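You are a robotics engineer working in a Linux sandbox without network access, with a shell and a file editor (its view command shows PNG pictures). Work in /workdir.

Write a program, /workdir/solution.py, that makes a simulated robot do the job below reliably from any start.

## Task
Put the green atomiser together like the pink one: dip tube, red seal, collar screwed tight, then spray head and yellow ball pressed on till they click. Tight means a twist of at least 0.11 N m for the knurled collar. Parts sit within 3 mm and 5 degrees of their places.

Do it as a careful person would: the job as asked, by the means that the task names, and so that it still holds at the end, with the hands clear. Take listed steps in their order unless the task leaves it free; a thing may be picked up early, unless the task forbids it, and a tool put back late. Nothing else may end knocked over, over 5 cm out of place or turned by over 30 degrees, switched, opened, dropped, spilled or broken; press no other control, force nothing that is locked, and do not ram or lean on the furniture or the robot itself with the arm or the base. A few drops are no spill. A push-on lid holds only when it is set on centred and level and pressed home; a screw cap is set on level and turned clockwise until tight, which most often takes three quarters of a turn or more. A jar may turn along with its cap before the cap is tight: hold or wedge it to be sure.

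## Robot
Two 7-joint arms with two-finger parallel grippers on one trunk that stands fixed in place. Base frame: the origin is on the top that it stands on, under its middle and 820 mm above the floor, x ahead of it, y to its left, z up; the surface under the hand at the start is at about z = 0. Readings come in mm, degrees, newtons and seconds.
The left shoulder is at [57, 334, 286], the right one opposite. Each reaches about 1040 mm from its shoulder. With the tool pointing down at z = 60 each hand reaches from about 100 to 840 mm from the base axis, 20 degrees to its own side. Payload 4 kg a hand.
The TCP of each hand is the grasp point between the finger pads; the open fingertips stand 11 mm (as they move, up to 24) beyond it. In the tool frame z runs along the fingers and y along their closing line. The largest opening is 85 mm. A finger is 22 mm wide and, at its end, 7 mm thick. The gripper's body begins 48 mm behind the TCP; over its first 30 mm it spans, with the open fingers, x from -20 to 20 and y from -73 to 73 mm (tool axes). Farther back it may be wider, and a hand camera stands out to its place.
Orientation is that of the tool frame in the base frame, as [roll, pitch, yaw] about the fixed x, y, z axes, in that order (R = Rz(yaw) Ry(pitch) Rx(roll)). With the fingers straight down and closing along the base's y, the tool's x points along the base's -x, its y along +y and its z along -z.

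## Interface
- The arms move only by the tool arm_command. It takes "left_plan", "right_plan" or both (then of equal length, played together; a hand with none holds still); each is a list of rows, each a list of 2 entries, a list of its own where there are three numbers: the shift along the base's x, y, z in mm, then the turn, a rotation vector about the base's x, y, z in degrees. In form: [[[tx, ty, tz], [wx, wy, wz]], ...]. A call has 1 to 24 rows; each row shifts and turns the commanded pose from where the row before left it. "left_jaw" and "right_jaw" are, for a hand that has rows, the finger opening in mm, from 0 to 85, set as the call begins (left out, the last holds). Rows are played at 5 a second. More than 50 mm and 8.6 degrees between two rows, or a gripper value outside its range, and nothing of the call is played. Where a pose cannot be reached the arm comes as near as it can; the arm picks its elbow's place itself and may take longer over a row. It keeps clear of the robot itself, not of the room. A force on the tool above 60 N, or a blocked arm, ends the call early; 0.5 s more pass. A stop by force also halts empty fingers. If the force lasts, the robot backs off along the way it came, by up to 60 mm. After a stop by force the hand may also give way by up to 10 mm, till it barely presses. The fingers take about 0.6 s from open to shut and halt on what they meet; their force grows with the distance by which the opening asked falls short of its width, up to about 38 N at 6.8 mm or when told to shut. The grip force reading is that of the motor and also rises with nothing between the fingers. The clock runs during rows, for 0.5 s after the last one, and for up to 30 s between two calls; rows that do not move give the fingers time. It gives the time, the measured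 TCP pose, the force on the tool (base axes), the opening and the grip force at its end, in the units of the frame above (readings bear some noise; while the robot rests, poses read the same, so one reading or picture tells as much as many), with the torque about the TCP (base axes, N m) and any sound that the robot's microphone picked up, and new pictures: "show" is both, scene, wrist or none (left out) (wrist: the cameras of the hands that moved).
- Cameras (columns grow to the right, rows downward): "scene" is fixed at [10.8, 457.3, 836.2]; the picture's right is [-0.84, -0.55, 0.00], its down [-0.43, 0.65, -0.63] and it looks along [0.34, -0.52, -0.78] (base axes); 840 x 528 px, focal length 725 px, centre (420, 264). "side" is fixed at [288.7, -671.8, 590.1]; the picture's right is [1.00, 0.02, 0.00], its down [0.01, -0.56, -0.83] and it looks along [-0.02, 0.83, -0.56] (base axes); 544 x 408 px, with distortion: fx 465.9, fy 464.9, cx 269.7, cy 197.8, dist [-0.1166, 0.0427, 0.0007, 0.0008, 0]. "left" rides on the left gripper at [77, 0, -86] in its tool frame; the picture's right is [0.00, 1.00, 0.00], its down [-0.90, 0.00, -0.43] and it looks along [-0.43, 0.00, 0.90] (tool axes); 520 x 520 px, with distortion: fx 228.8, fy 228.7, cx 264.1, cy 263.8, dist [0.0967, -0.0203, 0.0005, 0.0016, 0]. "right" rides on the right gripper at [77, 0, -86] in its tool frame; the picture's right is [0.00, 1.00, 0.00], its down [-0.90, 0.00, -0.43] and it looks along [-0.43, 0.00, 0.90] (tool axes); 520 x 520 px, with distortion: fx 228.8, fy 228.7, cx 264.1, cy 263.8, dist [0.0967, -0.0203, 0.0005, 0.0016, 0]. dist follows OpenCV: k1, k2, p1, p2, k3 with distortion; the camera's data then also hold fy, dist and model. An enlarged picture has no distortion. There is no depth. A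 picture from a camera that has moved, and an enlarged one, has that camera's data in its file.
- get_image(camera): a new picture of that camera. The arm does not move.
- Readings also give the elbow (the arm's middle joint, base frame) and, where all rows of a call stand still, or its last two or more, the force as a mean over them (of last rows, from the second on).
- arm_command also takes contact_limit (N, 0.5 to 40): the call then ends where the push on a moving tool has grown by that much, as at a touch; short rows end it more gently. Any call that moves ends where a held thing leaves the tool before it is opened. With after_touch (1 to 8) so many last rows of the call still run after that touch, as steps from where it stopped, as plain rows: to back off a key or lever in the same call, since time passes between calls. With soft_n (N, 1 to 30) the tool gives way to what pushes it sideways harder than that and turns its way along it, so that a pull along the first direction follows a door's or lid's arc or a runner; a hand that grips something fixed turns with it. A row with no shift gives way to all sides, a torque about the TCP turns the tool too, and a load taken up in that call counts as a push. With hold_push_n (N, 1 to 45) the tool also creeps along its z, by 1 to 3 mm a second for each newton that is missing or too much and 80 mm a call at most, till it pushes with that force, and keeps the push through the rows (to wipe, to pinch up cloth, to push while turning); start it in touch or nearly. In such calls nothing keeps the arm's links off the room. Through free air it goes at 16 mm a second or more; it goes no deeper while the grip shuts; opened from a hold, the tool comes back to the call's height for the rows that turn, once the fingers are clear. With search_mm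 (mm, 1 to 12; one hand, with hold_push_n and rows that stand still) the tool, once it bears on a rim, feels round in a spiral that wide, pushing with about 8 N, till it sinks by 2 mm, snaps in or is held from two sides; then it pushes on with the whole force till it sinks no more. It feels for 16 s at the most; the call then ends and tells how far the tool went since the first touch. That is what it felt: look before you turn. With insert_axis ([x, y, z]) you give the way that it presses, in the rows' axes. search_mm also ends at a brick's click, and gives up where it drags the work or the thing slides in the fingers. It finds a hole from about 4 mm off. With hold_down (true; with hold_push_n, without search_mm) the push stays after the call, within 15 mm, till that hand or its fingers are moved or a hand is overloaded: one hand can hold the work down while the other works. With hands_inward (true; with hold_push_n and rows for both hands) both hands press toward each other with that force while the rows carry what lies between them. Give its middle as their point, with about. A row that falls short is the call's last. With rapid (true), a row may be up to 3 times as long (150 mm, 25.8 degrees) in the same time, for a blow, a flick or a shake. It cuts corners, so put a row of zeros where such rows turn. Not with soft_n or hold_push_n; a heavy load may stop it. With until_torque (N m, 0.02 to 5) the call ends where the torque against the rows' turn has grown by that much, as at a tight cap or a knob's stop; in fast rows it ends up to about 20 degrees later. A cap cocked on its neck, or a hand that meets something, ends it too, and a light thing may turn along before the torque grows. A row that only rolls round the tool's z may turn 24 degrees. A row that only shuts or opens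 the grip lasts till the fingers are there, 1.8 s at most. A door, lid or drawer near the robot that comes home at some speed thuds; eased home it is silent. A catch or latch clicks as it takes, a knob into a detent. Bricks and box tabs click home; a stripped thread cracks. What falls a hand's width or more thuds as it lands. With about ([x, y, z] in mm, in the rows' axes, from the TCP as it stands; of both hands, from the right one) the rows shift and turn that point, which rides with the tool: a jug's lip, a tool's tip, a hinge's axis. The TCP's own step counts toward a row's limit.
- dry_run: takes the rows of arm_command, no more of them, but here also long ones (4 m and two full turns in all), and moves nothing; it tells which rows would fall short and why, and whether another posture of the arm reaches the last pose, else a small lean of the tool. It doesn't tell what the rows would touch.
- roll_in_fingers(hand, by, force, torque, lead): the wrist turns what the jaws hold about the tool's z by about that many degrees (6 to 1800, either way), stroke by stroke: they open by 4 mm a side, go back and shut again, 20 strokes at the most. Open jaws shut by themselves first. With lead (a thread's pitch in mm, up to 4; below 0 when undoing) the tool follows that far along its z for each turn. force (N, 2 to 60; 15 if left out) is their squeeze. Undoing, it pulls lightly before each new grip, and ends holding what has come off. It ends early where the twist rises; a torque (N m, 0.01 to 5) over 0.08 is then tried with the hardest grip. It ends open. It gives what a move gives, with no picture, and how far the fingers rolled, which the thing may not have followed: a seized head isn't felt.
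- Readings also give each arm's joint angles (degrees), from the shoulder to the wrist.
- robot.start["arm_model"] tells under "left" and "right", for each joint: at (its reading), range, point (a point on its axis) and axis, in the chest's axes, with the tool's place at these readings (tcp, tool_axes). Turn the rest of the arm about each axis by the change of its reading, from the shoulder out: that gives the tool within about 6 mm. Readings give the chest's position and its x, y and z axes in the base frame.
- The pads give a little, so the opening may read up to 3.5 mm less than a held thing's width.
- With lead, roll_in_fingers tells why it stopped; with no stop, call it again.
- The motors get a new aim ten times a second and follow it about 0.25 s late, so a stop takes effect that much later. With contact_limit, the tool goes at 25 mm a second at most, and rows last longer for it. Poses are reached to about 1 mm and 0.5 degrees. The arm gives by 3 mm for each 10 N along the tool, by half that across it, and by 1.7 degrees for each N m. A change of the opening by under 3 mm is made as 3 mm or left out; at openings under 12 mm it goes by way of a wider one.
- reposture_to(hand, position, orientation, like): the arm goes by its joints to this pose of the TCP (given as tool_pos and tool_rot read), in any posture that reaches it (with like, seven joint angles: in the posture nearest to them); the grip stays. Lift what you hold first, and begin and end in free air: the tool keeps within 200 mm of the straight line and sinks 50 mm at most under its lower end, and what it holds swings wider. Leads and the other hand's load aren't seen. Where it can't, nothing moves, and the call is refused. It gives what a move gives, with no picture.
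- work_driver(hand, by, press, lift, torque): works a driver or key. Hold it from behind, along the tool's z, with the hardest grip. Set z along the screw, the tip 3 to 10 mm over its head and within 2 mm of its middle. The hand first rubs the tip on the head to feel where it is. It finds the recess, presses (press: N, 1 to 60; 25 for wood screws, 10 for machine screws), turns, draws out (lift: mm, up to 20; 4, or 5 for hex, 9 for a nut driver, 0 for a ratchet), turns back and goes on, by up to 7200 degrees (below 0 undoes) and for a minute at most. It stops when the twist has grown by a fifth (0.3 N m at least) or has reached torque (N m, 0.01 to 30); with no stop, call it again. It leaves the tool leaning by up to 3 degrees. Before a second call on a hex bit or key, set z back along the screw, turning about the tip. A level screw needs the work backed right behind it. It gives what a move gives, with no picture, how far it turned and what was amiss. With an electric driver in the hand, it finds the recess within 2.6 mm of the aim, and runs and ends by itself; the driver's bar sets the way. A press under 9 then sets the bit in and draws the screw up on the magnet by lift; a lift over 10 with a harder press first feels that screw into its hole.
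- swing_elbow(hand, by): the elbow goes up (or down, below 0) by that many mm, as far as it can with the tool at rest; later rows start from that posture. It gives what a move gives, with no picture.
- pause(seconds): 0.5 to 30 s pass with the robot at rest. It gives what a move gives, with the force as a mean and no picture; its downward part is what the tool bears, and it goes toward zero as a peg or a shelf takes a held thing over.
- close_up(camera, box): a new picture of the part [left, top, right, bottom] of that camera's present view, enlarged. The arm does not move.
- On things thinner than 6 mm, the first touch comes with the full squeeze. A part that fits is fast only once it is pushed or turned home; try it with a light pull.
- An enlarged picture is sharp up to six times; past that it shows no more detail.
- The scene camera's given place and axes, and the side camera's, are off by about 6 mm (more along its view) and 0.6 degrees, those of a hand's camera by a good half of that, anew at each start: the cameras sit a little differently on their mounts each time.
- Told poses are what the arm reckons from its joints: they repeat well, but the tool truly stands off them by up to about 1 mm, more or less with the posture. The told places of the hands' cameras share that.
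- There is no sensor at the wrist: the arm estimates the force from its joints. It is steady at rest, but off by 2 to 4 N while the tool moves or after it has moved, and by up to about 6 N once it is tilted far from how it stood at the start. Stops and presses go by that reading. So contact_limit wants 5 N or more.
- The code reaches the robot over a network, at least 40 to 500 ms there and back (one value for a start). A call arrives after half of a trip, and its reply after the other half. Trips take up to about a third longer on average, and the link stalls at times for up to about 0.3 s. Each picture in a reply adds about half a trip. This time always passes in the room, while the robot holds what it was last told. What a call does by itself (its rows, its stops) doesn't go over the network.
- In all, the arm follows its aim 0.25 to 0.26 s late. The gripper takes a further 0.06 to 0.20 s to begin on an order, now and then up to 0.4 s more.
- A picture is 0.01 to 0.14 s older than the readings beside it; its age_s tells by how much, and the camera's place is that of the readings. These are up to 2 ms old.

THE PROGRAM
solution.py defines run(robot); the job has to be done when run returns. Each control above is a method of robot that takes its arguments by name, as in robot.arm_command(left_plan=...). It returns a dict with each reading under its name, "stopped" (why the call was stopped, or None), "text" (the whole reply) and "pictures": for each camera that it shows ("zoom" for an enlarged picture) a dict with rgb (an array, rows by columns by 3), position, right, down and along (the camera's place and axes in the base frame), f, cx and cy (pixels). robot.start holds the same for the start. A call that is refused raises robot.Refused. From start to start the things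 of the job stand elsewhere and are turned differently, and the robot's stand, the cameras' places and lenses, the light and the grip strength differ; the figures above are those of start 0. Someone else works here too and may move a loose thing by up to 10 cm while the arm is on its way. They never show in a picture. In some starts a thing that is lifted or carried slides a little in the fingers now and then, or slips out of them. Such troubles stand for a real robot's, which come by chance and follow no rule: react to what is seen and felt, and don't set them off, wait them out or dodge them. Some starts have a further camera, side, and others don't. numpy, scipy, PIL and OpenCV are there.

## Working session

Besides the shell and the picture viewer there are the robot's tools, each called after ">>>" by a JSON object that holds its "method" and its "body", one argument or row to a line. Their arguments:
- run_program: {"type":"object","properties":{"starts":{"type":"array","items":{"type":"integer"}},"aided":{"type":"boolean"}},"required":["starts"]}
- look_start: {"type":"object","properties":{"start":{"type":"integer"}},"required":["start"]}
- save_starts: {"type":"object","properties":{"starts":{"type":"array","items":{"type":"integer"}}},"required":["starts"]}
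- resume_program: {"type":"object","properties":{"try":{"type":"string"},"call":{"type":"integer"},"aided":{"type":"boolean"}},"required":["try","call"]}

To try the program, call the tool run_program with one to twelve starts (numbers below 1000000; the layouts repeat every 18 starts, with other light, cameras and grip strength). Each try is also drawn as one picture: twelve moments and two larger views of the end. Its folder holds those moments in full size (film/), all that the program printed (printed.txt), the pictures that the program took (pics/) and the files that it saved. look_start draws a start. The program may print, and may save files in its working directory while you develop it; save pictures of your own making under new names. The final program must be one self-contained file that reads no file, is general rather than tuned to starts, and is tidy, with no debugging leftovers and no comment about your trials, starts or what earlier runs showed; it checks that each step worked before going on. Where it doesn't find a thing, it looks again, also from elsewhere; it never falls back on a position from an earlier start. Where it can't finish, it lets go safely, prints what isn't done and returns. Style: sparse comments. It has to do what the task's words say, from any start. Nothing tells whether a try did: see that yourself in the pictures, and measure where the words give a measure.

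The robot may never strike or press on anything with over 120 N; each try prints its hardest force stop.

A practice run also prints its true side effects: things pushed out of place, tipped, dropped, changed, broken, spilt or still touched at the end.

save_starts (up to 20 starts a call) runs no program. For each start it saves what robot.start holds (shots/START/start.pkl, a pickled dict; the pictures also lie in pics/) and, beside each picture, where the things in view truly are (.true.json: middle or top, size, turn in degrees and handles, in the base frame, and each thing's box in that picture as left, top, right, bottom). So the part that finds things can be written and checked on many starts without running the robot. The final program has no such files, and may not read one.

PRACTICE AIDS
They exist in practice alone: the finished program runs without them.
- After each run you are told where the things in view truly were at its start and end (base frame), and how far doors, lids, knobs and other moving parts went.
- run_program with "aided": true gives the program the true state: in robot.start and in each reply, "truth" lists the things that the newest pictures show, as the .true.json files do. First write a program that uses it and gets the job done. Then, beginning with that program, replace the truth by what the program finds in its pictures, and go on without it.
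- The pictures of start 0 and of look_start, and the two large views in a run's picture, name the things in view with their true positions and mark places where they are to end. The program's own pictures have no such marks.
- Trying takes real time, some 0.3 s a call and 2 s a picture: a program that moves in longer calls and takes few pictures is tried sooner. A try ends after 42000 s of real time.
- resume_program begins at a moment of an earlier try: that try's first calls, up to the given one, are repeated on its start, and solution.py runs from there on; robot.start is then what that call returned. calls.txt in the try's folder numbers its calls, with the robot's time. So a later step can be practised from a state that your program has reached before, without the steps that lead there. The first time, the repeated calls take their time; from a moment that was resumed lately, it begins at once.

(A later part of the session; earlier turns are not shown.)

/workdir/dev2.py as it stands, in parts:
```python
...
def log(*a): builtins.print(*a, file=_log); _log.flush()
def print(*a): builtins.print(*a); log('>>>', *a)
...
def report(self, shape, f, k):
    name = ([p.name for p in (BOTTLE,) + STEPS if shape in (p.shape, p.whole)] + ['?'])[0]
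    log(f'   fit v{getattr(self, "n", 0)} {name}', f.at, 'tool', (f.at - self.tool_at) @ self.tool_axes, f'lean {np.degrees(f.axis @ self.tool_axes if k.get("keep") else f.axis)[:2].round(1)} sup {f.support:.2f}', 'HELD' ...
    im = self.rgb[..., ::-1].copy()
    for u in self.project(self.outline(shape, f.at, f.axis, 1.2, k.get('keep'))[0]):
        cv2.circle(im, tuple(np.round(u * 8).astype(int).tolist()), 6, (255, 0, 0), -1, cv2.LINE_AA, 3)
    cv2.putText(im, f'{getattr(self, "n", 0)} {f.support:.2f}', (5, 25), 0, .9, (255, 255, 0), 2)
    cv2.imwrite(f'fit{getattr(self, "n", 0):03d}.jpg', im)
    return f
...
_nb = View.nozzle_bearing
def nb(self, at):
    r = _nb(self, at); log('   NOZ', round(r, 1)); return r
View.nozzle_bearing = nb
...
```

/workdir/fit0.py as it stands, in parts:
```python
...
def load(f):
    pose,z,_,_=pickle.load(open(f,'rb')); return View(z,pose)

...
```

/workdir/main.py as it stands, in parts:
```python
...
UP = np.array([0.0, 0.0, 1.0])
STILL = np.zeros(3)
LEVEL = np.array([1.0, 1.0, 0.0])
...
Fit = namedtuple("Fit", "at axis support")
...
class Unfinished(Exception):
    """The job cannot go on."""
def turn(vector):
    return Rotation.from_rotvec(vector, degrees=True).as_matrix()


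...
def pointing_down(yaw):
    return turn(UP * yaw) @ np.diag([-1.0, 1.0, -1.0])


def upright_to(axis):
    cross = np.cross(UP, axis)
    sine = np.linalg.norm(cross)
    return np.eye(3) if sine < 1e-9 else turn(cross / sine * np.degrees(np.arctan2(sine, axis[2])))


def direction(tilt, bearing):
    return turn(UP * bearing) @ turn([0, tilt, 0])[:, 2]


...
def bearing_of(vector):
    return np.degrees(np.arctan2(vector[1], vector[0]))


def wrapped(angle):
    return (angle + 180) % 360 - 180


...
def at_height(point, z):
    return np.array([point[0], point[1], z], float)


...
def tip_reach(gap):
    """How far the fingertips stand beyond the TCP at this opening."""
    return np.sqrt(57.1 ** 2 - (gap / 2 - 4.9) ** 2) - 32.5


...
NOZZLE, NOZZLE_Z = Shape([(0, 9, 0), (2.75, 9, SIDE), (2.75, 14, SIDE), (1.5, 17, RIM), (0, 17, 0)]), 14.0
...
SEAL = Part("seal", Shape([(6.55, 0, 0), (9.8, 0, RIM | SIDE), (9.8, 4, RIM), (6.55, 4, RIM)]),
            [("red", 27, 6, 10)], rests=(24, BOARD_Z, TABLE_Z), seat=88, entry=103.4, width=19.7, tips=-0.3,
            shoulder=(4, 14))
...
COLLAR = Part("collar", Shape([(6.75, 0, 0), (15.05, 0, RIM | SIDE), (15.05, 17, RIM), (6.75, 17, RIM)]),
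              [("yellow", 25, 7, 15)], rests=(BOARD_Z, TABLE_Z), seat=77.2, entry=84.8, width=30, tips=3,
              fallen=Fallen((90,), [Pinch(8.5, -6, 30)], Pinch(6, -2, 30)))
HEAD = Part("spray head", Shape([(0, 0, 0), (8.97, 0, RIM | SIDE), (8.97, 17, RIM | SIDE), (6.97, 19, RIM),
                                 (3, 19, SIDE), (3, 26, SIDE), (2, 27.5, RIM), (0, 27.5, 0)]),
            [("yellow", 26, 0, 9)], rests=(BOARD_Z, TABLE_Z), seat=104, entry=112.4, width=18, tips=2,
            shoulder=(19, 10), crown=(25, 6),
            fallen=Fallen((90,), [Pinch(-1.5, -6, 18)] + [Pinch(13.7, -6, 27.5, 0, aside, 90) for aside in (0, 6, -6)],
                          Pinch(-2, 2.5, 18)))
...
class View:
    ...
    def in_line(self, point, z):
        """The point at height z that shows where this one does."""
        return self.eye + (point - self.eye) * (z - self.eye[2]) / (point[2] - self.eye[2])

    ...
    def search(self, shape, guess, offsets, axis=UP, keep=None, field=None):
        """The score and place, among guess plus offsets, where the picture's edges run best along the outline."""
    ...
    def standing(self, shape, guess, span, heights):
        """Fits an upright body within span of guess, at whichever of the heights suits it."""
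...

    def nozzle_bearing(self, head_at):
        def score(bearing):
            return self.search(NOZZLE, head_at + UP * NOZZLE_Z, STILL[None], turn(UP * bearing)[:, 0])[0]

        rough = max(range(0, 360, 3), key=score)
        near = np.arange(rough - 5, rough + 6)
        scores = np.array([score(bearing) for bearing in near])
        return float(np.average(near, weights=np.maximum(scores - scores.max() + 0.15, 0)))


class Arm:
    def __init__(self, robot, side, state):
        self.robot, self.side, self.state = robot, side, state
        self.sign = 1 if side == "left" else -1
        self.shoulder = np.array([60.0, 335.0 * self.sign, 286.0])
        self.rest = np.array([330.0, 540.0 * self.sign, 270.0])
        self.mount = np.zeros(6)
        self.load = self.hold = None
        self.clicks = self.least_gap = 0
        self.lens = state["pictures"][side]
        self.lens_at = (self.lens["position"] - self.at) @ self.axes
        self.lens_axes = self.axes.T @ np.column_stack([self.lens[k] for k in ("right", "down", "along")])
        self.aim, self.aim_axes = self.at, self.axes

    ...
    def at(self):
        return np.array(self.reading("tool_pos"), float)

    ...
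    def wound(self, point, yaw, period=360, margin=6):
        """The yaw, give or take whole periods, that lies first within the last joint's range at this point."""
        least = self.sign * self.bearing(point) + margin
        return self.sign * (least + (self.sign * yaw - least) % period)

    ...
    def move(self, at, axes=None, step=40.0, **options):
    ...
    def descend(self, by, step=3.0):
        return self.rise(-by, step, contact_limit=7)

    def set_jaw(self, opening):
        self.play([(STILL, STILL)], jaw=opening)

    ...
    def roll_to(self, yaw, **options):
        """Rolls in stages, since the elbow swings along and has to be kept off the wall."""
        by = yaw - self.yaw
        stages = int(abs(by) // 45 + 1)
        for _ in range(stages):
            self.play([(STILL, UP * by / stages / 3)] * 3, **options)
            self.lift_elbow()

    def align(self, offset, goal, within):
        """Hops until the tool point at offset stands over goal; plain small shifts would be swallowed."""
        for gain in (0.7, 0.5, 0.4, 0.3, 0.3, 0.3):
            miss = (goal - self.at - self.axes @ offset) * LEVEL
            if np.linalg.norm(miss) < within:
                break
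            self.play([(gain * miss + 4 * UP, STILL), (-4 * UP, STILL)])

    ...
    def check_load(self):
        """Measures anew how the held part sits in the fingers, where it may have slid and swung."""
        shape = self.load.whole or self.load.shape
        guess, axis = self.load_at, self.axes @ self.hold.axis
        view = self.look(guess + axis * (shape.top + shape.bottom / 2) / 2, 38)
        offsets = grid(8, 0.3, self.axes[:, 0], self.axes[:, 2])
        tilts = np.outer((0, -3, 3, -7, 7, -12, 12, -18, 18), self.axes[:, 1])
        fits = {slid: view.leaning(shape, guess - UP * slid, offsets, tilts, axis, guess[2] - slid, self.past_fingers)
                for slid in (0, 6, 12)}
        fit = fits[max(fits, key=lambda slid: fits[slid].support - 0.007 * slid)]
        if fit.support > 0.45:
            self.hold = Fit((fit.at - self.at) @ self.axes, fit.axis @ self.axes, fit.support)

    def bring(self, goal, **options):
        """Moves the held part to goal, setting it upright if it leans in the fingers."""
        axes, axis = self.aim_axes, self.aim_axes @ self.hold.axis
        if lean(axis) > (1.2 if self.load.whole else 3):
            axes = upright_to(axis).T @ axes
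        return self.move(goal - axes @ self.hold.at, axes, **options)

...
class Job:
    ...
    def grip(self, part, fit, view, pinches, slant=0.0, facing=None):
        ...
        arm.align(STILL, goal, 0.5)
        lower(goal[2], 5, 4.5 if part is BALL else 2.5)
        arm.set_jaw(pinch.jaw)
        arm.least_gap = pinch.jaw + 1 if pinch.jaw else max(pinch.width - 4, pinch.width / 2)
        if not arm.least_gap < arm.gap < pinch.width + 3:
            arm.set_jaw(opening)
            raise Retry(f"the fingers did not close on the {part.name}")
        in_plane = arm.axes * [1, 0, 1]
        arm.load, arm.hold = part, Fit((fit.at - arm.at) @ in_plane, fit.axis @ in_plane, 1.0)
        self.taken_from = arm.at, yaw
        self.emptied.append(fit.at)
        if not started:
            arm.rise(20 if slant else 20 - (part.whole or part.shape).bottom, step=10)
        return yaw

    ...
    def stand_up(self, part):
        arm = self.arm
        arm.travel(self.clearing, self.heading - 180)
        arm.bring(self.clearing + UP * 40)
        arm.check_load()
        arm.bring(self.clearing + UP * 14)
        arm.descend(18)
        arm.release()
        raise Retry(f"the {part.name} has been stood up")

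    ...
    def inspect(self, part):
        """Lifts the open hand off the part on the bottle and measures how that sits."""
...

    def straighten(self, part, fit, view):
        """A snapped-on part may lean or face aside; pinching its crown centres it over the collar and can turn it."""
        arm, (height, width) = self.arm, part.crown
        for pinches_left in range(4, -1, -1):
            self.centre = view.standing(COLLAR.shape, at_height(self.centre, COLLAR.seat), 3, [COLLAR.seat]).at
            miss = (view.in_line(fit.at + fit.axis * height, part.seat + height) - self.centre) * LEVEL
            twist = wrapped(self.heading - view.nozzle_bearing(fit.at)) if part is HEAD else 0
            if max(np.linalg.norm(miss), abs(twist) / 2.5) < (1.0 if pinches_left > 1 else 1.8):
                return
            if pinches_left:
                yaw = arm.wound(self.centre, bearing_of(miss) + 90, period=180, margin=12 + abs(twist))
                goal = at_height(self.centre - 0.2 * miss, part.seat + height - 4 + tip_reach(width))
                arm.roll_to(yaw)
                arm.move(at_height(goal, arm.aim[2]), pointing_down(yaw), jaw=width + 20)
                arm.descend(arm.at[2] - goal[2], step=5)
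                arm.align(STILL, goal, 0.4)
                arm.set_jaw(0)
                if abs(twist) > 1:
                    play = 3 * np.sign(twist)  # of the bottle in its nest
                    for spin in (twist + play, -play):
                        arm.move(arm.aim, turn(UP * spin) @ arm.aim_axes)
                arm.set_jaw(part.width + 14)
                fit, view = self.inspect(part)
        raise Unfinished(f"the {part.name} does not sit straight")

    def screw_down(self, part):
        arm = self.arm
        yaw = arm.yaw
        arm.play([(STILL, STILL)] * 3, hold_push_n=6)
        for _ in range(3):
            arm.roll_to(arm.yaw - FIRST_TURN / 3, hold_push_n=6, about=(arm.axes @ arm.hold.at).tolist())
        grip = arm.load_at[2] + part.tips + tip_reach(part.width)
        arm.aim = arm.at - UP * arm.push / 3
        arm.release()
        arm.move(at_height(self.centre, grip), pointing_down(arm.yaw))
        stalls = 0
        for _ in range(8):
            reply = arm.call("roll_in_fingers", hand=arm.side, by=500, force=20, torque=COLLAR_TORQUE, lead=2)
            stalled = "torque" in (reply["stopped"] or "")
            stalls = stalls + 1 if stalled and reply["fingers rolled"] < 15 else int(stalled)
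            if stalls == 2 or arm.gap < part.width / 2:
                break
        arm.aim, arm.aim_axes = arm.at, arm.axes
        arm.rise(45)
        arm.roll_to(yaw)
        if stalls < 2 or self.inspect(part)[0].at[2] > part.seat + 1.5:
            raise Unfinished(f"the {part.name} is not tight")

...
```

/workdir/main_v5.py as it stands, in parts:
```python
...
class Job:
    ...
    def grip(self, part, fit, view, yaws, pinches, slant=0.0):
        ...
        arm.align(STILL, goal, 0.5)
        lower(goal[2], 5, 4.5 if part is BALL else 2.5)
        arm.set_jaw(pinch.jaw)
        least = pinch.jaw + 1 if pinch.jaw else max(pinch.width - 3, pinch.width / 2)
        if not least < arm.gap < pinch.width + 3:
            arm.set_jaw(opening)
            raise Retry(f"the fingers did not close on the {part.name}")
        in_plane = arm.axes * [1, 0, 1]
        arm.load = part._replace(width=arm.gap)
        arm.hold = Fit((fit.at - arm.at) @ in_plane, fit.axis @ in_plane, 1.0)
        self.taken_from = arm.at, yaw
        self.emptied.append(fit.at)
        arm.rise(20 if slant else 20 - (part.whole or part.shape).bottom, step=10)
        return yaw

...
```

```bash
cd /workdir && python3 - <<'E'
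s=open('main.py').read()
def rep(a,b):
    global s
    assert s.count(a)==1,(s.count(a),a)
    s=s.replace(a,b)
rep("""    def nozzle_bearing(self, head_at):
        def score(bearing):
            return self.search(NOZZLE, head_at + UP * NOZZLE_Z, STILL[None], turn(UP * bearing)[:, 0])[0]
""","""    def nozzle_bearing(self, head_at, axis=UP):
        def score(bearing):
            outward = upright_to(axis) @ direction(90, bearing)
            return self.search(NOZZLE, head_at + axis * NOZZLE_Z, STILL[None], outward)[0]
""")
rep("self.load = self.hold = None","self.load = self.hold = self.first_hold = None")
rep("""        guess, axis = self.load_at, self.axes @ self.hold.axis
""","""        guess, axis = self.at + self.axes @ self.first_hold.at, self.axes @ self.first_hold.axis
""")
rep("""fit.axis @ self.axes, fit.support)
""","""fit.axis @ self.axes, fit.support)
        return view
""")
rep('"""Measures anew how the held part sits in the fingers, where it may have slid and swung."""','"""Measures how the held part has slid and swung in the fingers; gives the picture."""')
rep("""        arm.load, arm.hold = part, Fit((fit.at - arm.at) @ in_plane, fit.axis @ in_plane, 1.0)
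""","""        arm.load = part
        arm.hold = arm.first_hold = Fit((fit.at - arm.at) @ in_plane, fit.axis @ in_plane, 1.0)
""")
rep("""    def set_jaw(self, opening):""","""    def twist(self, by):
        self.move(self.aim, turn(UP * by) @ self.aim_axes)

    def set_jaw(self, opening):""")
rep("""            arm.check_load()
            arm.bring(at_height(goal, clear))
""","""            view = arm.check_load()
            if part is HEAD:
                twist = wrapped(self.heading - view.nozzle_bearing(arm.load_at, arm.axes @ arm.hold.axis))
                if 1.5 < abs(twist) < 40:
                    arm.twist(twist)
            arm.bring(at_height(goal, clear))
""")
old=s[s.index("    def straighten(self"):s.index("    def screw_down(self")]
rep(old,'''    def straighten(self, part, fit, view):
        """A snapped-on part may lean or face aside: it is centred by its crown and turned by its body."""
        def pinch(point, height, width, yaw, twist=0):
            yaw = arm.wound(self.centre, yaw, period=180, margin=12 + abs(twist))
            arm.roll_to(yaw)
            arm.move(at_height(point, arm.aim[2]), pointing_down(yaw), jaw=width + 20)
            arm.descend(arm.at[2] - part.seat - height - tip_reach(width), step=5)
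            arm.align(STILL, point, 0.4)
            arm.set_jaw(0)
            if twist:
                arm.twist(twist)
            arm.set_jaw(part.width + 14)

        arm, (crown, crown_width) = self.arm, part.crown
        for slack in (1.0, 1.0, 1.0, 1.4, 1.4, 1.8, 1.8):
            self.centre = view.standing(COLLAR.shape, at_height(self.centre, COLLAR.seat), 3, [COLLAR.seat]).at
            miss = (view.in_line(fit.at + fit.axis * crown, part.seat + crown) - self.centre) * LEVEL
            nozzle = view.nozzle_bearing(fit.at, fit.axis) if part is HEAD else self.heading
            if np.linalg.norm(miss) > slack:
                pinch(self.centre - 0.2 * miss, crown - 4, crown_width, bearing_of(miss) + 90)
            elif abs(wrapped(self.heading - nozzle)) > 2.5 * slack:
                pinch(self.centre, part.tips, part.width, nozzle, wrapped(self.heading - nozzle))
            else:
                return
            fit, view = self.inspect(part)
        raise Unfinished(f"the {part.name} does not sit straight")

''')
open('main.py','w').write(s)
d=open('dev2.py').read()
d=d.replace("""def nb(self, at):
    r = _nb(self, at);""","""def nb(self, *a):
    r = _nb(self, *a);""")
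d=d.replace("im = self.rgb[..., ::-1].copy()","im = self.rgb[..., ::-1].astype(np.uint8).copy()")
open('dev2.py','w').write(d)
E
cat > slide2.py <<'E'

_grip = Job.grip
def grip(self, part, fit, view, pinches, slant=0.0, facing=None):
    if slant or self.setbacks or len(pinches) > 1 or part is SEAL: return _grip(self, part, fit, view, pinches, slant, facing)
    k = (0.55, 0.8, 1.0, 0.3)[int(abs(self.centre[0])) % 4]
    s = k * {'dip tube': 8.5, 'collar': 10, 'spray head': 11, 'ball': 7}[part.name]
    tw = 14 if int(abs(self.centre[1])) % 2 else -14
    log('>>> SLIDE', part.name, round(s, 1))
    yaw = _grip(self, part, fit, view, [pinches[0]._replace(along=pinches[0].along + s)], slant, None if facing is None else facing + tw)
    self.arm.first_hold = self.arm.hold = self.arm.hold._replace(at=self.arm.hold.at - [2, 0, s])
    return yaw - (tw if facing is not None else 0)
Job.grip = grip
_press_on = Job.press_on
def press_on(self, part):
    if part is HEAD:
        v = self.arm.check_load(); v.nozzle_bearing(self.arm.load_at, self.arm.axes @ self.arm.hold.axis)
        tw = (12, -12, 5, -5)[int(abs(self.centre[1]) / 2) % 4]; log('>>> TWIST', tw)
        self.arm.twist(tw)
    return _press_on(self, part)
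Job.press_on = press_on
E
cat > noz.py <<'E'
import glob,re,sys
for f in sorted(glob.glob(f'runs/{sys.argv[1]}/log.txt')):
    L=open(f).read().split('\n'); out=[]; T=''; first=None; mode=''
    for l in L:
        if l.startswith('   T'):
            g=lambda n:(lambda m:int(m.group(1)) if m else None)(re.search(n+r' \[[^\]]*\] y(-?\d+)',l))
            T=(g('y head'),g('bottle'),g('collar'))
        if l.startswith('=='): mode=l.split()[1]
        if 'NOZ' in l:
            v=float(l.split()[1])
            if first is None: first=v; out.append(f'model {v-270:.1f} {T[1] if T else ""} |')
            elif mode!='pick': out.append(f'{mode[:3]}{v-first:+.1f}'+(f'({T[0]-T[1]:+d},c{T[2]-T[1]})' if T and None not in T else ''))
    if len(out)>1: print(f[5:-8],*out)
E
cat main.py dev2.py slide2.py > solution.py
```

```text
(no output)
```

>>> {"method": "run_program", "body": {
  "starts": [81,1,11,7],
  "aided": true
}}

```text
start 81: the program ran to its end; ended at 597 s after 299 calls; force stops 0; side effects: none; picture: runs/056_start81/film.png
truly, at the start (base frame, mm): dip tube middle [323.0, 238.0, 56.0], turned -78.0 degrees; neck seal middle [283.0, 307.0, 26.0], turned -78.0 degrees; knurled collar middle [205.0, 265.0, 21.0], turned -78.0 degrees; spray head middle [322.0, -74.0, 26.0], turned -78.0 degrees; squeeze ball middle [294.0, -155.0, 36.0], turned -78.0 degrees; roller heater plug middle [559.0, 559.0, 260.0], turned -78.0 degrees; hair dryer plug middle [543.0, 637.0, 260.0], turned -78.0 degrees; wax warmer plug middle [607.0, 334.0, 260.0], turned -78.0 degrees; roller heater lid middle [443.0, 468.0, 102.0], turned to -0.0 degrees (shut 0.0, open 95.0); roller heater cord middle [542.0, 565.0, 82.0]; green atomiser bottle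 middle [315.0, 12.0, 49.0], turned -78.0 degrees; nail lamp button middle [564.0, -7.0, 109.0], slid to -0.0 (shut 0.0, open 3.0); wax warmer cord middle [591.0, 342.0, 83.0]; finished pink atomiser middle [396.0, -130.0, 92.0], turned -78.0 degrees; hair dryer cord middle [460.0, 621.0, 56.0]; roller heater middle [443.0, 468.0, 35.0], turned -78.0 degrees
truly, at the end (base frame, mm): dip tube middle [316.0, 12.0, 72.0], turned -73.0 degrees; knurled collar middle [316.0, 12.0, 86.0], turned -145.0 degrees; spray head middle [312.0, 11.0, 118.0], turned -79.0 degrees; squeeze ball middle [316.0, 11.0, 147.0], turned -78.0 degrees; roller heater lid middle [443.0, 468.0, 102.0], turned to -0.0 degrees (shut 0.0, open 95.0); lavender oil bottle pump middle [502.0, -470.0, 157.0], slid to -0.0 (shut 0.0, open 14.0); roller heater plug middle [559.0, 559.0, 260.0], turned -78.0 degrees; hair dryer plug middle [543.0, 637.0, 260.0], turned -78.0 degrees; ultrasonic cleaner lid middle [374.0, 704.0, 99.0], turned to -0.0 degrees (shut 0.0, open 100.0); hair dryer switch middle [265.0, 479.0, 48.0], turned to -0.0 degrees (shut 0.0, open 50.0); hot roller middle [260.0, 537.0, 30.0], turned 102.0 degrees; hair dryer cord middle [460.0, 621.0, 56.0]; cleaner start button middle [314.0, 640.0, 25.0], slid to -0.0 (shut 0.0, open 3.0); hair dryer middle [255.0, 444.0, 36.0], turned -78.0 degrees; roller heater middle [443.0, 468.0, 35.0], turned -78.0 degrees; roller heater cord middle [542.0, 565.0, 82.0]
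truly, parts that move: roller heater lid turns from 0 (shut) to 95 (open) degrees: -0 at the start, -0 to -0 on the way, -0 at the end; nail lamp button slides from 0 (shut) to 3 (open) mm: -0 at the start, -0 to -0 on the way, -0 at the end; hair dryer switch turns from 0 (shut) to 50 (open) degrees: -0 at the start, -0 to -0 on the way, -0 at the end; ultrasonic cleaner lid turns from 0 (shut) to 100 (open) degrees: -0 at the start, -0 to -0 on the way, -0 at the end; cleaner start button slides from 0 (shut) to 3 (open) mm: -0 at the start, -0 to -0 on the way, -0 at the end; wax heat dial turns from 0 (shut) to 140 (open) degrees: 0 at the start, 0 to 0 on the way, 0 at the end; curling wand switch turns from 0 (shut) to 50 (open) degrees: -0 at the start, -0 to -0 on the way, -0 at the end; roller heater switch turns from 0 (shut) to 50 (open) degrees: -0 at the start, -0 to -0 on the way, -0 at the end
Starting over: the seal slipped out of the fingers.
The atomiser is put together.

start 1: the program ran to its end; ended at 716 s after 362 calls; force stops 0; side effects: none; picture: runs/056_start1/film.png
truly, at the start (base frame, mm): dip tube middle [349.0, 221.0, 56.0], turned -84.0 degrees; neck seal middle [316.0, 293.0, 26.0], turned -84.0 degrees; knurled collar middle [234.0, 259.0, 21.0], turned -84.0 degrees; spray head middle [317.0, -89.0, 26.0], turned -84.0 degrees; squeeze ball middle [282.0, -167.0, 36.0], turned -84.0 degrees; roller heater lid middle [490.0, 438.0, 102.0], turned to -0.0 degrees (shut 0.0, open 95.0); wax warmer plug middle [641.0, 289.0, 260.0], turned -84.0 degrees; roller heater plug middle [615.0, 518.0, 260.0], turned -84.0 degrees; roller heater switch middle [429.0, 356.0, 28.0], turned to -0.0 degrees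 (shut 0.0, open 50.0); wax heat dial middle [419.0, 204.0, 40.0], turned to 0.0 degrees (shut 0.0, open 140.0); hair dryer switch middle [314.0, 467.0, 48.0], turned to -0.0 degrees (shut 0.0, open 50.0); roller heater middle [491.0, 438.0, 35.0], turned -84.0 degrees; wax warmer cord middle [626.0, 298.0, 83.0]; make-up lamp switch middle [673.0, 1.0, 375.0], turned to 50.0 degrees (shut 0.0, open 50.0); wax warmer middle [506.0, 214.0, 38.0], turned -84.0 degrees; hair dryer middle [301.0, 432.0, 36.0], turned -84.0 degrees
truly, at the end (base frame, mm): dip tube middle [319.0, -4.0, 72.0], turned 86.0 degrees; neck seal middle [319.0, -3.0, 90.0], turned -84.0 degrees; knurled collar middle [319.0, -4.0, 86.0], turned -131.0 degrees; spray head middle [315.0, -4.0, 118.0], turned -83.0 degrees; squeeze ball middle [320.0, -4.0, 148.0], turned -84.0 degrees; lavender oil bottle pump middle [459.0, -501.0, 157.0], slid to -0.0 (shut 0.0, open 14.0); hair dryer switch middle [314.0, 467.0, 48.0], turned to -0.0 degrees (shut 0.0, open 50.0); hot roller middle [315.0, 524.0, 30.0], turned 96.0 degrees; ultrasonic cleaner lid middle [445.0, 680.0, 99.0], turned to -0.0 degrees (shut 0.0, open 100.0); lavender oil bottle middle [465.0, -500.0, 67.0], turned -84.0 degrees; roller heater lid middle [490.0, 438.0, 102.0], turned to -0.0 degrees (shut 0.0, open 95.0); cleaner start button middle [379.0, 622.0, 25.0], slid to -0.0 (shut 0.0, open 3.0); hair dryer middle [301.0, 432.0, 36.0], turned -84.0 degrees; roller heater plug middle [615.0, 518.0, 260.0], turned -84.0 degrees; hair dryer cord middle [522.0, 589.0, 56.0]; curling wand middle [341.0, -429.0, 18.0], turned -84.0 degrees
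truly, parts that move: roller heater lid turns from 0 (shut) to 95 (open) degrees: -0 at the start, -0 to -0 on the way, -0 at the end; roller heater switch turns from 0 (shut) to 50 (open) degrees: -0 at the start, -0 to -0 on the way, -0 at the end; wax heat dial turns from 0 (shut) to 140 (open) degrees: 0 at the start, 0 to 0 on the way, 0 at the end; hair dryer switch turns from 0 (shut) to 50 (open) degrees: -0 at the start, -0 to -0 on the way, -0 at the end; make-up lamp switch turns from 0 (shut) to 50 (open) degrees: 50 at the start, 50 to 50 on the way, 50 at the end; nail lamp button slides from 0 (shut) to 3 (open) mm: -0 at the start, -0 to -0 on the way, -0 at the end; ultrasonic cleaner lid turns from 0 (shut) to 100 (open) degrees: -0 at the start, -0 to -0 on the way, -0 at the end; cleaner start button slides from 0 (shut) to 3 (open) mm: -0 at the start, -0 to -0 on the way, -0 at the end
Starting over: the dip tube slipped out of the fingers.
Starting over: the dip tube had fallen over and now lies in the open.
Starting over: the dip tube slipped out of the fingers.
Starting over: the dip tube had fallen over and now lies in the open.
The atomiser is put together.

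start 11: the program ran to its end; ended at 469 s after 240 calls; force stops 0; side effects: none; picture: runs/056_start11/film.png
truly, at the start (base frame, mm): dip tube middle [309.0, 201.0, 56.0], turned -85.0 degrees; neck seal middle [277.0, 273.0, 26.0], turned -85.0 degrees; knurled collar middle [195.0, 241.0, 21.0], turned -85.0 degrees; spray head middle [269.0, -109.0, 26.0], turned -85.0 degrees; squeeze ball middle [232.0, -186.0, 36.0], turned -85.0 degrees; roller heater plug middle [582.0, 490.0, 260.0], turned -85.0 degrees; roller heater lid middle [455.0, 414.0, 102.0], turned to -0.0 degrees (shut 0.0, open 95.0); wax warmer plug middle [602.0, 261.0, 260.0], turned -85.0 degrees; roller heater cord middle [566.0, 498.0, 82.0]; nail lamp button middle [518.0, -72.0, 109.0], slid to -0.0 (shut 0.0, open 3.0); roller heater middle [456.0, 414.0, 35.0], turned -85.0 degrees; nail lamp plug middle [619.0, 62.0, 260.0], turned -85.0 degrees; wax warmer cord middle [587.0, 271.0, 83.0]; hair dryer cord middle [491.0, 564.0, 56.0]; roller heater switch middle [392.0, 333.0, 28.0], turned to -0.0 degrees (shut 0.0, open 50.0); finished pink atomiser middle [336.0, -173.0, 92.0], turned -85.0 degrees
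truly, at the end (base frame, mm): dip tube middle [273.0, -24.0, 72.0], turned -81.0 degrees; neck seal middle [273.0, -24.0, 90.0], turned -70.0 degrees; knurled collar middle [273.0, -23.0, 86.0], turned -112.0 degrees; spray head middle [269.0, -24.0, 118.0], turned -87.0 degrees; squeeze ball middle [274.0, -24.0, 147.0], turned -85.0 degrees; lavender oil bottle pump middle [400.0, -524.0, 157.0], slid to -0.0 (shut 0.0, open 14.0); lavender oil bottle middle [407.0, -524.0, 67.0], turned -85.0 degrees; ultrasonic cleaner lid middle [416.0, 656.0, 99.0], turned to -0.0 degrees (shut 0.0, open 100.0); roller heater lid middle [455.0, 414.0, 102.0], turned to -0.0 degrees (shut 0.0, open 95.0); hair dryer switch middle [280.0, 447.0, 48.0], turned to -0.0 degrees (shut 0.0, open 50.0); hot roller middle [282.0, 504.0, 30.0], turned 95.0 degrees; cleaner start button middle [348.0, 600.0, 25.0], slid to -0.0 (shut 0.0, open 3.0); roller heater plug middle [582.0, 490.0, 260.0], turned -85.0 degrees; oil diffuser lid middle [539.0, -497.0, 108.0], turned to -0.0 degrees (shut 0.0, open 100.0); hair dryer cord middle [491.0, 564.0, 56.0]; hair dryer middle [266.0, 413.0, 36.0], turned -85.0 degrees
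truly, parts that move: roller heater lid turns from 0 (shut) to 95 (open) degrees: -0 at the start, -0 to -0 on the way, -0 at the end; nail lamp button slides from 0 (shut) to 3 (open) mm: -0 at the start, -0 to -0 on the way, -0 at the end; roller heater switch turns from 0 (shut) to 50 (open) degrees: -0 at the start, -0 to -0 on the way, -0 at the end; hair dryer switch turns from 0 (shut) to 50 (open) degrees: -0 at the start, -0 to -0 on the way, -0 at the end; ultrasonic cleaner lid turns from 0 (shut) to 100 (open) degrees: -0 at the start, -0 to -0 on the way, -0 at the end; cleaner start button slides from 0 (shut) to 3 (open) mm: -0 at the start, -0 to -0 on the way, -0 at the end; lavender oil bottle pump slides from 0 (shut) to 14 (open) mm: -0 at the start, -0 to -0 on the way, -0 at the end; oil diffuser lid turns from 0 (shut) to 100 (open) degrees: -0 at the start, -0 to -0 on the way, -0 at the end
The atomiser is put together.

start 7: the program ran to its end; ended at 487 s after 284 calls; force stops 0; side effects: none; picture: runs/056_start7/film.png
truly, at the start (base frame, mm): dip tube middle [390.0, 101.0, 56.0], turned -102.0 degrees; neck seal middle [381.0, 180.0, 26.0], turned -102.0 degrees; knurled collar middle [293.0, 173.0, 21.0], turned -102.0 degrees; spray head middle [262.0, -183.0, 26.0], turned -102.0 degrees; squeeze ball middle [203.0, -246.0, 36.0], turned -102.0 degrees; wax heat dial middle [451.0, 63.0, 40.0], turned to 0.0 degrees (shut 0.0, open 140.0); roller heater lid middle [593.0, 262.0, 102.0], turned to -0.0 degrees (shut 0.0, open 95.0); make-up lamp switch middle [628.0, -211.0, 375.0], turned to 50.0 degrees (shut 0.0, open 50.0); ring box middle [534.0, -324.0, 497.0], turned -101.0 degrees; roller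 heater switch middle [509.0, 203.0, 28.0], turned to -0.0 degrees (shut 0.0, open 50.0); wax warmer middle [537.0, 44.0, 38.0], turned -102.0 degrees; nail lamp plug middle [647.0, -123.0, 260.0], turned -102.0 degrees; nail lamp button middle [510.0, -221.0, 109.0], slid to -0.0 (shut 0.0, open 3.0); hair dryer switch middle [435.0, 345.0, 48.0], turned to -0.0 degrees (shut 0.0, open 50.0); hair dryer middle [411.0, 316.0, 36.0], turned -102.0 degrees; toothbrush charger plug middle [605.0, -318.0, 260.0], turned -102.0 degrees
truly, at the end (base frame, mm): dip tube middle [291.0, -103.0, 72.0], turned -101.0 degrees; neck seal middle [290.0, -103.0, 90.0], turned -103.0 degrees; knurled collar middle [290.0, -103.0, 86.0], turned -123.0 degrees; spray head middle [287.0, -102.0, 118.0], turned -102.0 degrees; squeeze ball middle [291.0, -104.0, 147.0], turned -72.0 degrees; lavender oil bottle pump middle [266.0, -619.0, 157.0], slid to -0.0 (shut 0.0, open 14.0); oil diffuser lid middle [407.0, -634.0, 108.0], turned to -0.0 degrees (shut 0.0, open 100.0); lavender oil bottle middle [272.0, -620.0, 67.0], turned -102.0 degrees; diffuser button middle [336.0, -619.0, 21.0], slid to -0.0 (shut 0.0, open 3.0); sprung minus contact middle [416.0, -472.0, 24.0], slid to -0.0 (shut 0.0, open 4.0); oil diffuser middle [404.0, -633.0, 45.0], turned -102.0 degrees; oil diffuser cord middle [532.0, -588.0, 83.0]; rechargeable cell middle [296.0, -437.0, 8.0], turned -82.0 degrees; battery charger middle [428.0, -475.0, 14.0], turned -102.0 degrees; curling wand plug middle [586.0, -406.0, 260.0], turned -102.0 degrees; curling wand switch middle [193.0, -414.0, 44.0], turned to -0.0 degrees (shut 0.0, open 50.0)
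truly, parts that move: wax heat dial turns from 0 (shut) to 140 (open) degrees: 0 at the start, 0 to 0 on the way, 0 at the end; roller heater lid turns from 0 (shut) to 95 (open) degrees: -0 at the start, -0 to -0 on the way, -0 at the end; make-up lamp switch turns from 0 (shut) to 50 (open) degrees: 50 at the start, 50 to 50 on the way, 50 at the end; roller heater switch turns from 0 (shut) to 50 (open) degrees: -0 at the start, -0 to -0 on the way, -0 at the end; nail lamp button slides from 0 (shut) to 3 (open) mm: -0 at the start, -0 to -0 on the way, -0 at the end; hair dryer switch turns from 0 (shut) to 50 (open) degrees: -0 at the start, -0 to -0 on the way, -0 at the end; cleaner start button slides from 0 (shut) to 3 (open) mm: -0 at the start, -0 to -0 on the way, -0 at the end; ultrasonic cleaner lid turns from 0 (shut) to 100 (open) degrees: -0 at the start, -0 to -0 on the way, -0 at the end
Starting over: the collar slipped out of the fingers.
The atomiser is put together.
```

```bash
cd /workdir && python3 sm.py '056*' | grep -v "^  seal\|^ M" | sed 's/<SLIDE [a-z ]*/</'; python3 noz.py '056*'
```

```text
## 056_start1 ['#362', '716s']
  dip: <2.5> .81 rg12.1 set_o thud@0 <Starting over: the dip tube slipped out of the fingers.> z86.5 l-4,-3 .29 z84.9 l-20,1 .42 .22 .20
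  dip:
  dip: dryX dryX z21.1 l-55,-8 .59 rg11.7 T42.4 <Starting over: the dip tube had fallen over and now lies in the open.> .21 .17
  dip:
  dip: z20.2 l-57,-7 .71 rg11.7 set_o thud@-1 <Starting over: the dip tube slipped out of the fingers.> .12 .18
  dip:
  dip: z20.7 l-50,-26 .82 rg12.1 T41.2 <Starting over: the dip tube had fallen over and now lies in the open.> .23 .27
  dip:
  dip: z20.5 l-57,-7 .71 rg11.7 set_o .72 H(6.0,0.3,34.0 l-39,-1 .48) H(6.0,0.5,34.1 l-39,-2 .58) H(6.9,0.6,33.9 l-42,-2 .60) drop_ z86.0 l-0,0 .67 .98
  coll: <10.0> .83 rg29.6 set_o .77 H(0.3,0.4,37.1 l0,-0 .79) H(-0.1,0.3,37.5 l0,-0 .87) H(-0.3,0.3,37.8 l1,-0 .89) T120.9 screw r500 r468! r3! z77.2 l-0,0 .82 .92
  spra: <11.0> .92 lg17.6 set_o .85 H(2.6,0.1,33.1 l1,0 .44) H(0.6,0.1,36.9 l0,0 .94) H(0.1,0.1,37.7 l-0,0 .93) T148.4 H(3.4,-0.3,33.6 l-3,-0 .61) H(1.7,-0.3,36.7 l-4,0 .96) H(1.4,-0.3,37.2 l-4,0 .95) <TWIST 5> press snap@26 push_ z103.8 l1,-0 .96 strai .76 lg17.9 z104.0 l1,-0 .95 .72 .00
  ball: <7.0> .93 lg30.4 set_o .91 H(0.7,-0.2,47.3 l0,1 .85) H(-0.0,-0.2,48.8 l-1,1 .98) H(-0.8,-0.1,50.5 l-1,1 .85) T174.4 press snap@32 push_ z124.5 l2,0 .99 strai .69 <The atomiser is put together.>
   T p tube [319,-4,72] y86 t0; k seal [319,-3,90] y-84 t0; collar [319,-4,86] y-131 t0; y head [315,-4,118] y-83 t1; e ball [320,-4,148] y-84 t1; bottle [319,-4,49] y-84 t0
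## 056_start11 ['#240', '469s']
  dip: <4.7> .82 rg11.9 set_o .00 H(1.3,-0.1,30.8 l1,1 .34) H(-0.9,-0.1,34.5 l-1,1 .36) H(-3.5,0.2,38.6 l-2,0 .22) T119.2 H(0.6,0.3,32.8 l0,0 .51) H(8.7,0.1,36.7 l2,0 .30) H(1.6,-0.1,41.4 l1,0 .45) drop_ z86.3 l0,0 .75 .99
  coll: <5.5> .88 rg29.7 set_o .79 H(-0.8,-0.0,32.2 l0,0 .94) H(-0.9,-0.0,32.4 l0,0 .98) H(-1.2,-0.0,32.7 l0,0 .98) T116.2 screw r500 r468! r2! z77.4 l0,0 .87 .86
  spra: <3.3> .84 lg17.6 set_o .79 H(1.4,0.8,30.3 l0,-0 .89) H(0.9,0.9,31.1 l0,-0 .77) H(-0.5,0.8,33.6 l-1,-0 .64) T141.0 H(1.5,0.3,29.9 l0,0 .87) H(1.0,0.4,30.7 l0,-0 .92) H(-0.0,0.4,32.5 l-1,0 .64) <TWIST -5> press push_ z108.0 l2,0 .87 snap@24 z103.4 l0,0 .92 strai .72 lg18.1 z103.5 l0,0 .93 .70 .00
  ball: <5.6> .97 lg30.5 set_o .90 H(1.4,0.5,47.2 l0,0 .92) H(0.8,0.5,48.6 l-0,-0 .99) H(0.1,0.5,50.2 l-1,-0 .87) T173.1 press snap@21 push_ z123.7 l1,-0 .99 strai .62 <The atomiser is put together.>
   T p tube [273,-24,72] y-81 t0; k seal [273,-24,90] y-70 t0; collar [273,-23,86] y-112 t0; y head [269,-24,118] y-87 t0; e ball [274,-24,147] y-85 t0; bottle [273,-23,49] y-84 t0
## 056_start7 ['#284', '487s']
  dip: <8.5> .74 rg11.5 set_o .98 H(3.7,0.2,29.6 l2,-0 .50) H(0.4,0.2,35.3 l1,-0 .75) H(-0.9,0.2,38.0 l-0,-0 .77) T124.8 H(-3.2,0.2,28.7 l19,0 .16) H(5.4,0.3,34.4 l19,-1 .48) H(-0.4,-0.0,39.6 l-0,0 .49) .98 H(4.2,-0.1,31.5 l2,2 .69) H(1.6,-0.2,36.5 l1,2 .85) H(-0.3,-0.2,40.6 l-1,2 .88) T125.2 H(4.8,-0.1,27.2 l16,-0 .46) H(5.5,-0.0,35.0 l19,0 .45) H(-1.1,-0.1,39.6 l18,0 .41) .98 H(4.0,-0.2,30.3 l2,2 .71) H(1.1,-0.3,36.1 l1,2 .85) H(-0.9,-0.3,40.4 l-0,2 .86) T125.2 H(4.7,-0.0,27.9 l16,-0 .44) H(2.0,-0.0,33.4 l16,-0 .40) H(-1.1,0.1,39.9 l18,-0 .38) .98 H(0.1,0.1,28.7 l18,-0 .31) H(-3.5,0.3,34.4 l18,-0 .35) H(-0.5,-0.4,39.9 l1,2 .69) drop_ z86.1 l-0,0 .74 .97
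  coll: <3.0> .88 rg29.2 set_o {stopped in row 4 (right hand): the held thing left the tool; the commanded pose is now the} <Starting over: the collar slipped out of the fingers.> .89
  coll: .90 rg29.2 set_o .80 H(-0.8,0.0,27.3 l1,-0 .97) H(-1.1,0.0,27.6 l1,0 .97) H(-1.3,0.0,27.8 l1,0 .92) T111.2 screw r500 r432! r2! z77.6 l-0,0 .86 .90
  spra: <11.0> .86 lg17.8 set_o .85 H(2.8,-0.3,33.3 l2,1 .44) H(1.0,-0.3,36.8 l1,1 .89) H(0.5,-0.2,37.8 l0,1 .92) T148.1 H(3.1,-0.2,33.5 l-1,0 .53) H(1.3,-0.2,36.9 l-2,0 .94) H(0.9,-0.1,37.5 l-2,0 .94) <TWIST -5> press snap@22 push_ z104.1 l1,-0 .90 strai .75 lg18.1 z103.8 l0,-1 .92 .72 .00
  ball: <7.0> .90 lg30.0 set_o .91 H(-1.9,-0.1,46.6 l8,-0 .93) H(0.3,0.3,49.7 l-0,-1 .98) H(-0.4,0.3,51.3 l-1,-1 .88) T175.3 press snap@21 push_ z124.1 l1,-0 .99 strai .69 lg31.4 z124.1 l0,0 .97 .71 <The atomiser is put together.>
   T p tube [291,-103,72] y-101 t0; k seal [290,-103,90] y-103 t0; collar [290,-103,86] y-123 t0; y head [287,-102,118] y-102 t1; e ball [291,-104,147] y-72 t1; bottle [290,-103,49] y-101 t0
## 056_start81 ['#299', '596s']
  dip: <8.5> .80 rg11.6 set_o .00 H(3.9,-0.5,29.6 l2,0 .58) H(0.5,-0.4,36.1 l1,0 .67) H(-1.5,-0.4,40.0 l-0,0 .61) T123.8 drop_ z86.3 l-0,-0 .77 .98
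  coll: <3.0> .75 rg29.6 set_o .74 H(-0.7,-0.2,30.3 l0,-1 .80) H(-1.0,-0.2,30.7 l0,-1 .85) H(-1.4,-0.2,31.1 l1,-1 .76) T114.3 screw r500 r468! r2! z77.2 l0,0 .83 .85
  spra: <3.3> .91 lg17.7 set_o .84 H(0.5,-0.4,28.8 l0,1 .84) H(-0.1,-0.5,29.9 l0,1 .80) H(-3.1,-0.4,35.6 l-2,1 .47) T141.2 H(0.8,0.0,29.0 l1,1 .79) H(-0.0,-0.1,30.4 l0,1 .74) H(-3.1,-0.1,36.3 l-2,1 .43) <TWIST 5> press push_ z108.1 l-0,-0 .91 snap@22 z103.8 l-0,0 .93 strai .70 lg18.1 z104.1 l-0,0 .94 .66 .00
  ball: <2.1> .86 lg30.4 set_o .94 H(1.3,-0.0,44.3 l-1,0 .99) H(0.7,-0.0,45.6 l-2,0 .90) H(-4.0,-0.1,55.1 l-1,0 .56) T170.4 press snap@20 push_ z124.6 l0,0 .98 strai .68 <The atomiser is put together.>
   T p tube [316,12,72] y-73 t0; k seal [316,12,90] y-70 t0; collar [316,12,86] y-145 t0; y head [312,11,118] y-79 t0; e ball [316,11,147] y-78 t0; bottle [316,12,49] y-79 t0
056_start1 model -83.2 -84 | set-14.7(-15,c-47) set+0.0(+0,c-47) str+6.6(+7,c-46) str-0.5(+1,c-47)
056_start11 model -85.7 -85 | set+13.6(+13,c-28) set+0.3(+0,c-28) str-3.9(-5,c-28) str-0.3(-3,c-28)
056_start7 model -101.5 -102 | set+13.9(+14,c-22) set+0.3(+1,c-22) str-4.9(-5,c-22) str-0.4(-1,c-22)
056_start81 model -79.2 -78 | set-13.7(-16,c-67) set+0.2(-2,c-67) str+4.4(+2,c-67) str+0.2(+0,c-66)
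```

```bash
cd /workdir && grep -B6 -m3 "HELD" runs/056_start11/log.txt | sed 's/   J.*//' | cut -c1-170; grep -m1 HELD runs/055_start11/log.txt | cut -c1-30; python3 - <<'E'
import re,cv2,numpy as np,pickle
ims=[]
for r in ('055_start11','056_start11'):
    n=[int(re.search(r'v(\d+)',l).group(1)) for l in open(f'runs/{r}/log.txt') if 'HELD' in l][0]
    ims.append(pickle.load(open(f'runs/{r}/view{n:03d}.pkl','rb'))['rgb'][...,::-1])
ims.append(cv2.imread(f'runs/056_start11/fit{n:03d}.jpg'))
cv2.imwrite('v/a.png',np.hstack([cv2.resize(i,(480,480)) for i in ims]))
E
```

```text
#49 102s r   [309.1, 200.9, 215.3] y-0 F [0, 0, -1] gap 11.9  
#50 104s r   [272.8, -23.1, 215.2] y-0 F [0, 2, -1] gap 11.9  
   T p tube [272, -24, 168] y-84 t2; k seal [277, 273, 26] y-85 t0; collar [195, 241, 21] y-85 t0; y head [269, -109, 26] y-85 t0; e ball [232, -186, 36] y-85 t0; bottle 
   fit v16 bottle [273.03 -23.31  86.  ] tool [ -0.69  -0.66 129.2 ] lean [ 0. -0.] sup 1.00 zs0
#52 106s r   [271.3, -22.2, 188.8] y-0 F [-2, 0, 1] gap 11.9  
   T p tube [271, -23, 142] y-84 t2; k seal [277, 273, 26] y-85 t0; collar [195, 241, 21] y-85 t0; y head [269, -109, 26] y-85 t0; e ball [232, -186, 36] y-85 t0; bottle 
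   fit v17 dip tube [269.92 -22.2  157.97] tool [ 1.27 -0.11 30.84] lean [0.9 1.1] sup 0.34 HELD
   fit v17 dip tube [272.06 -22.13 154.24] tool [-0.88 -0.05 34.55] lean [-0.7  0.7] sup 0.36 HELD
   fit v17 dip tube [274.68 -21.91 150.18] tool [-3.52  0.16 38.61] lean [-2.1  0.5] sup 0.22 HELD
   fit v17 dip tube [268.76 -2
```

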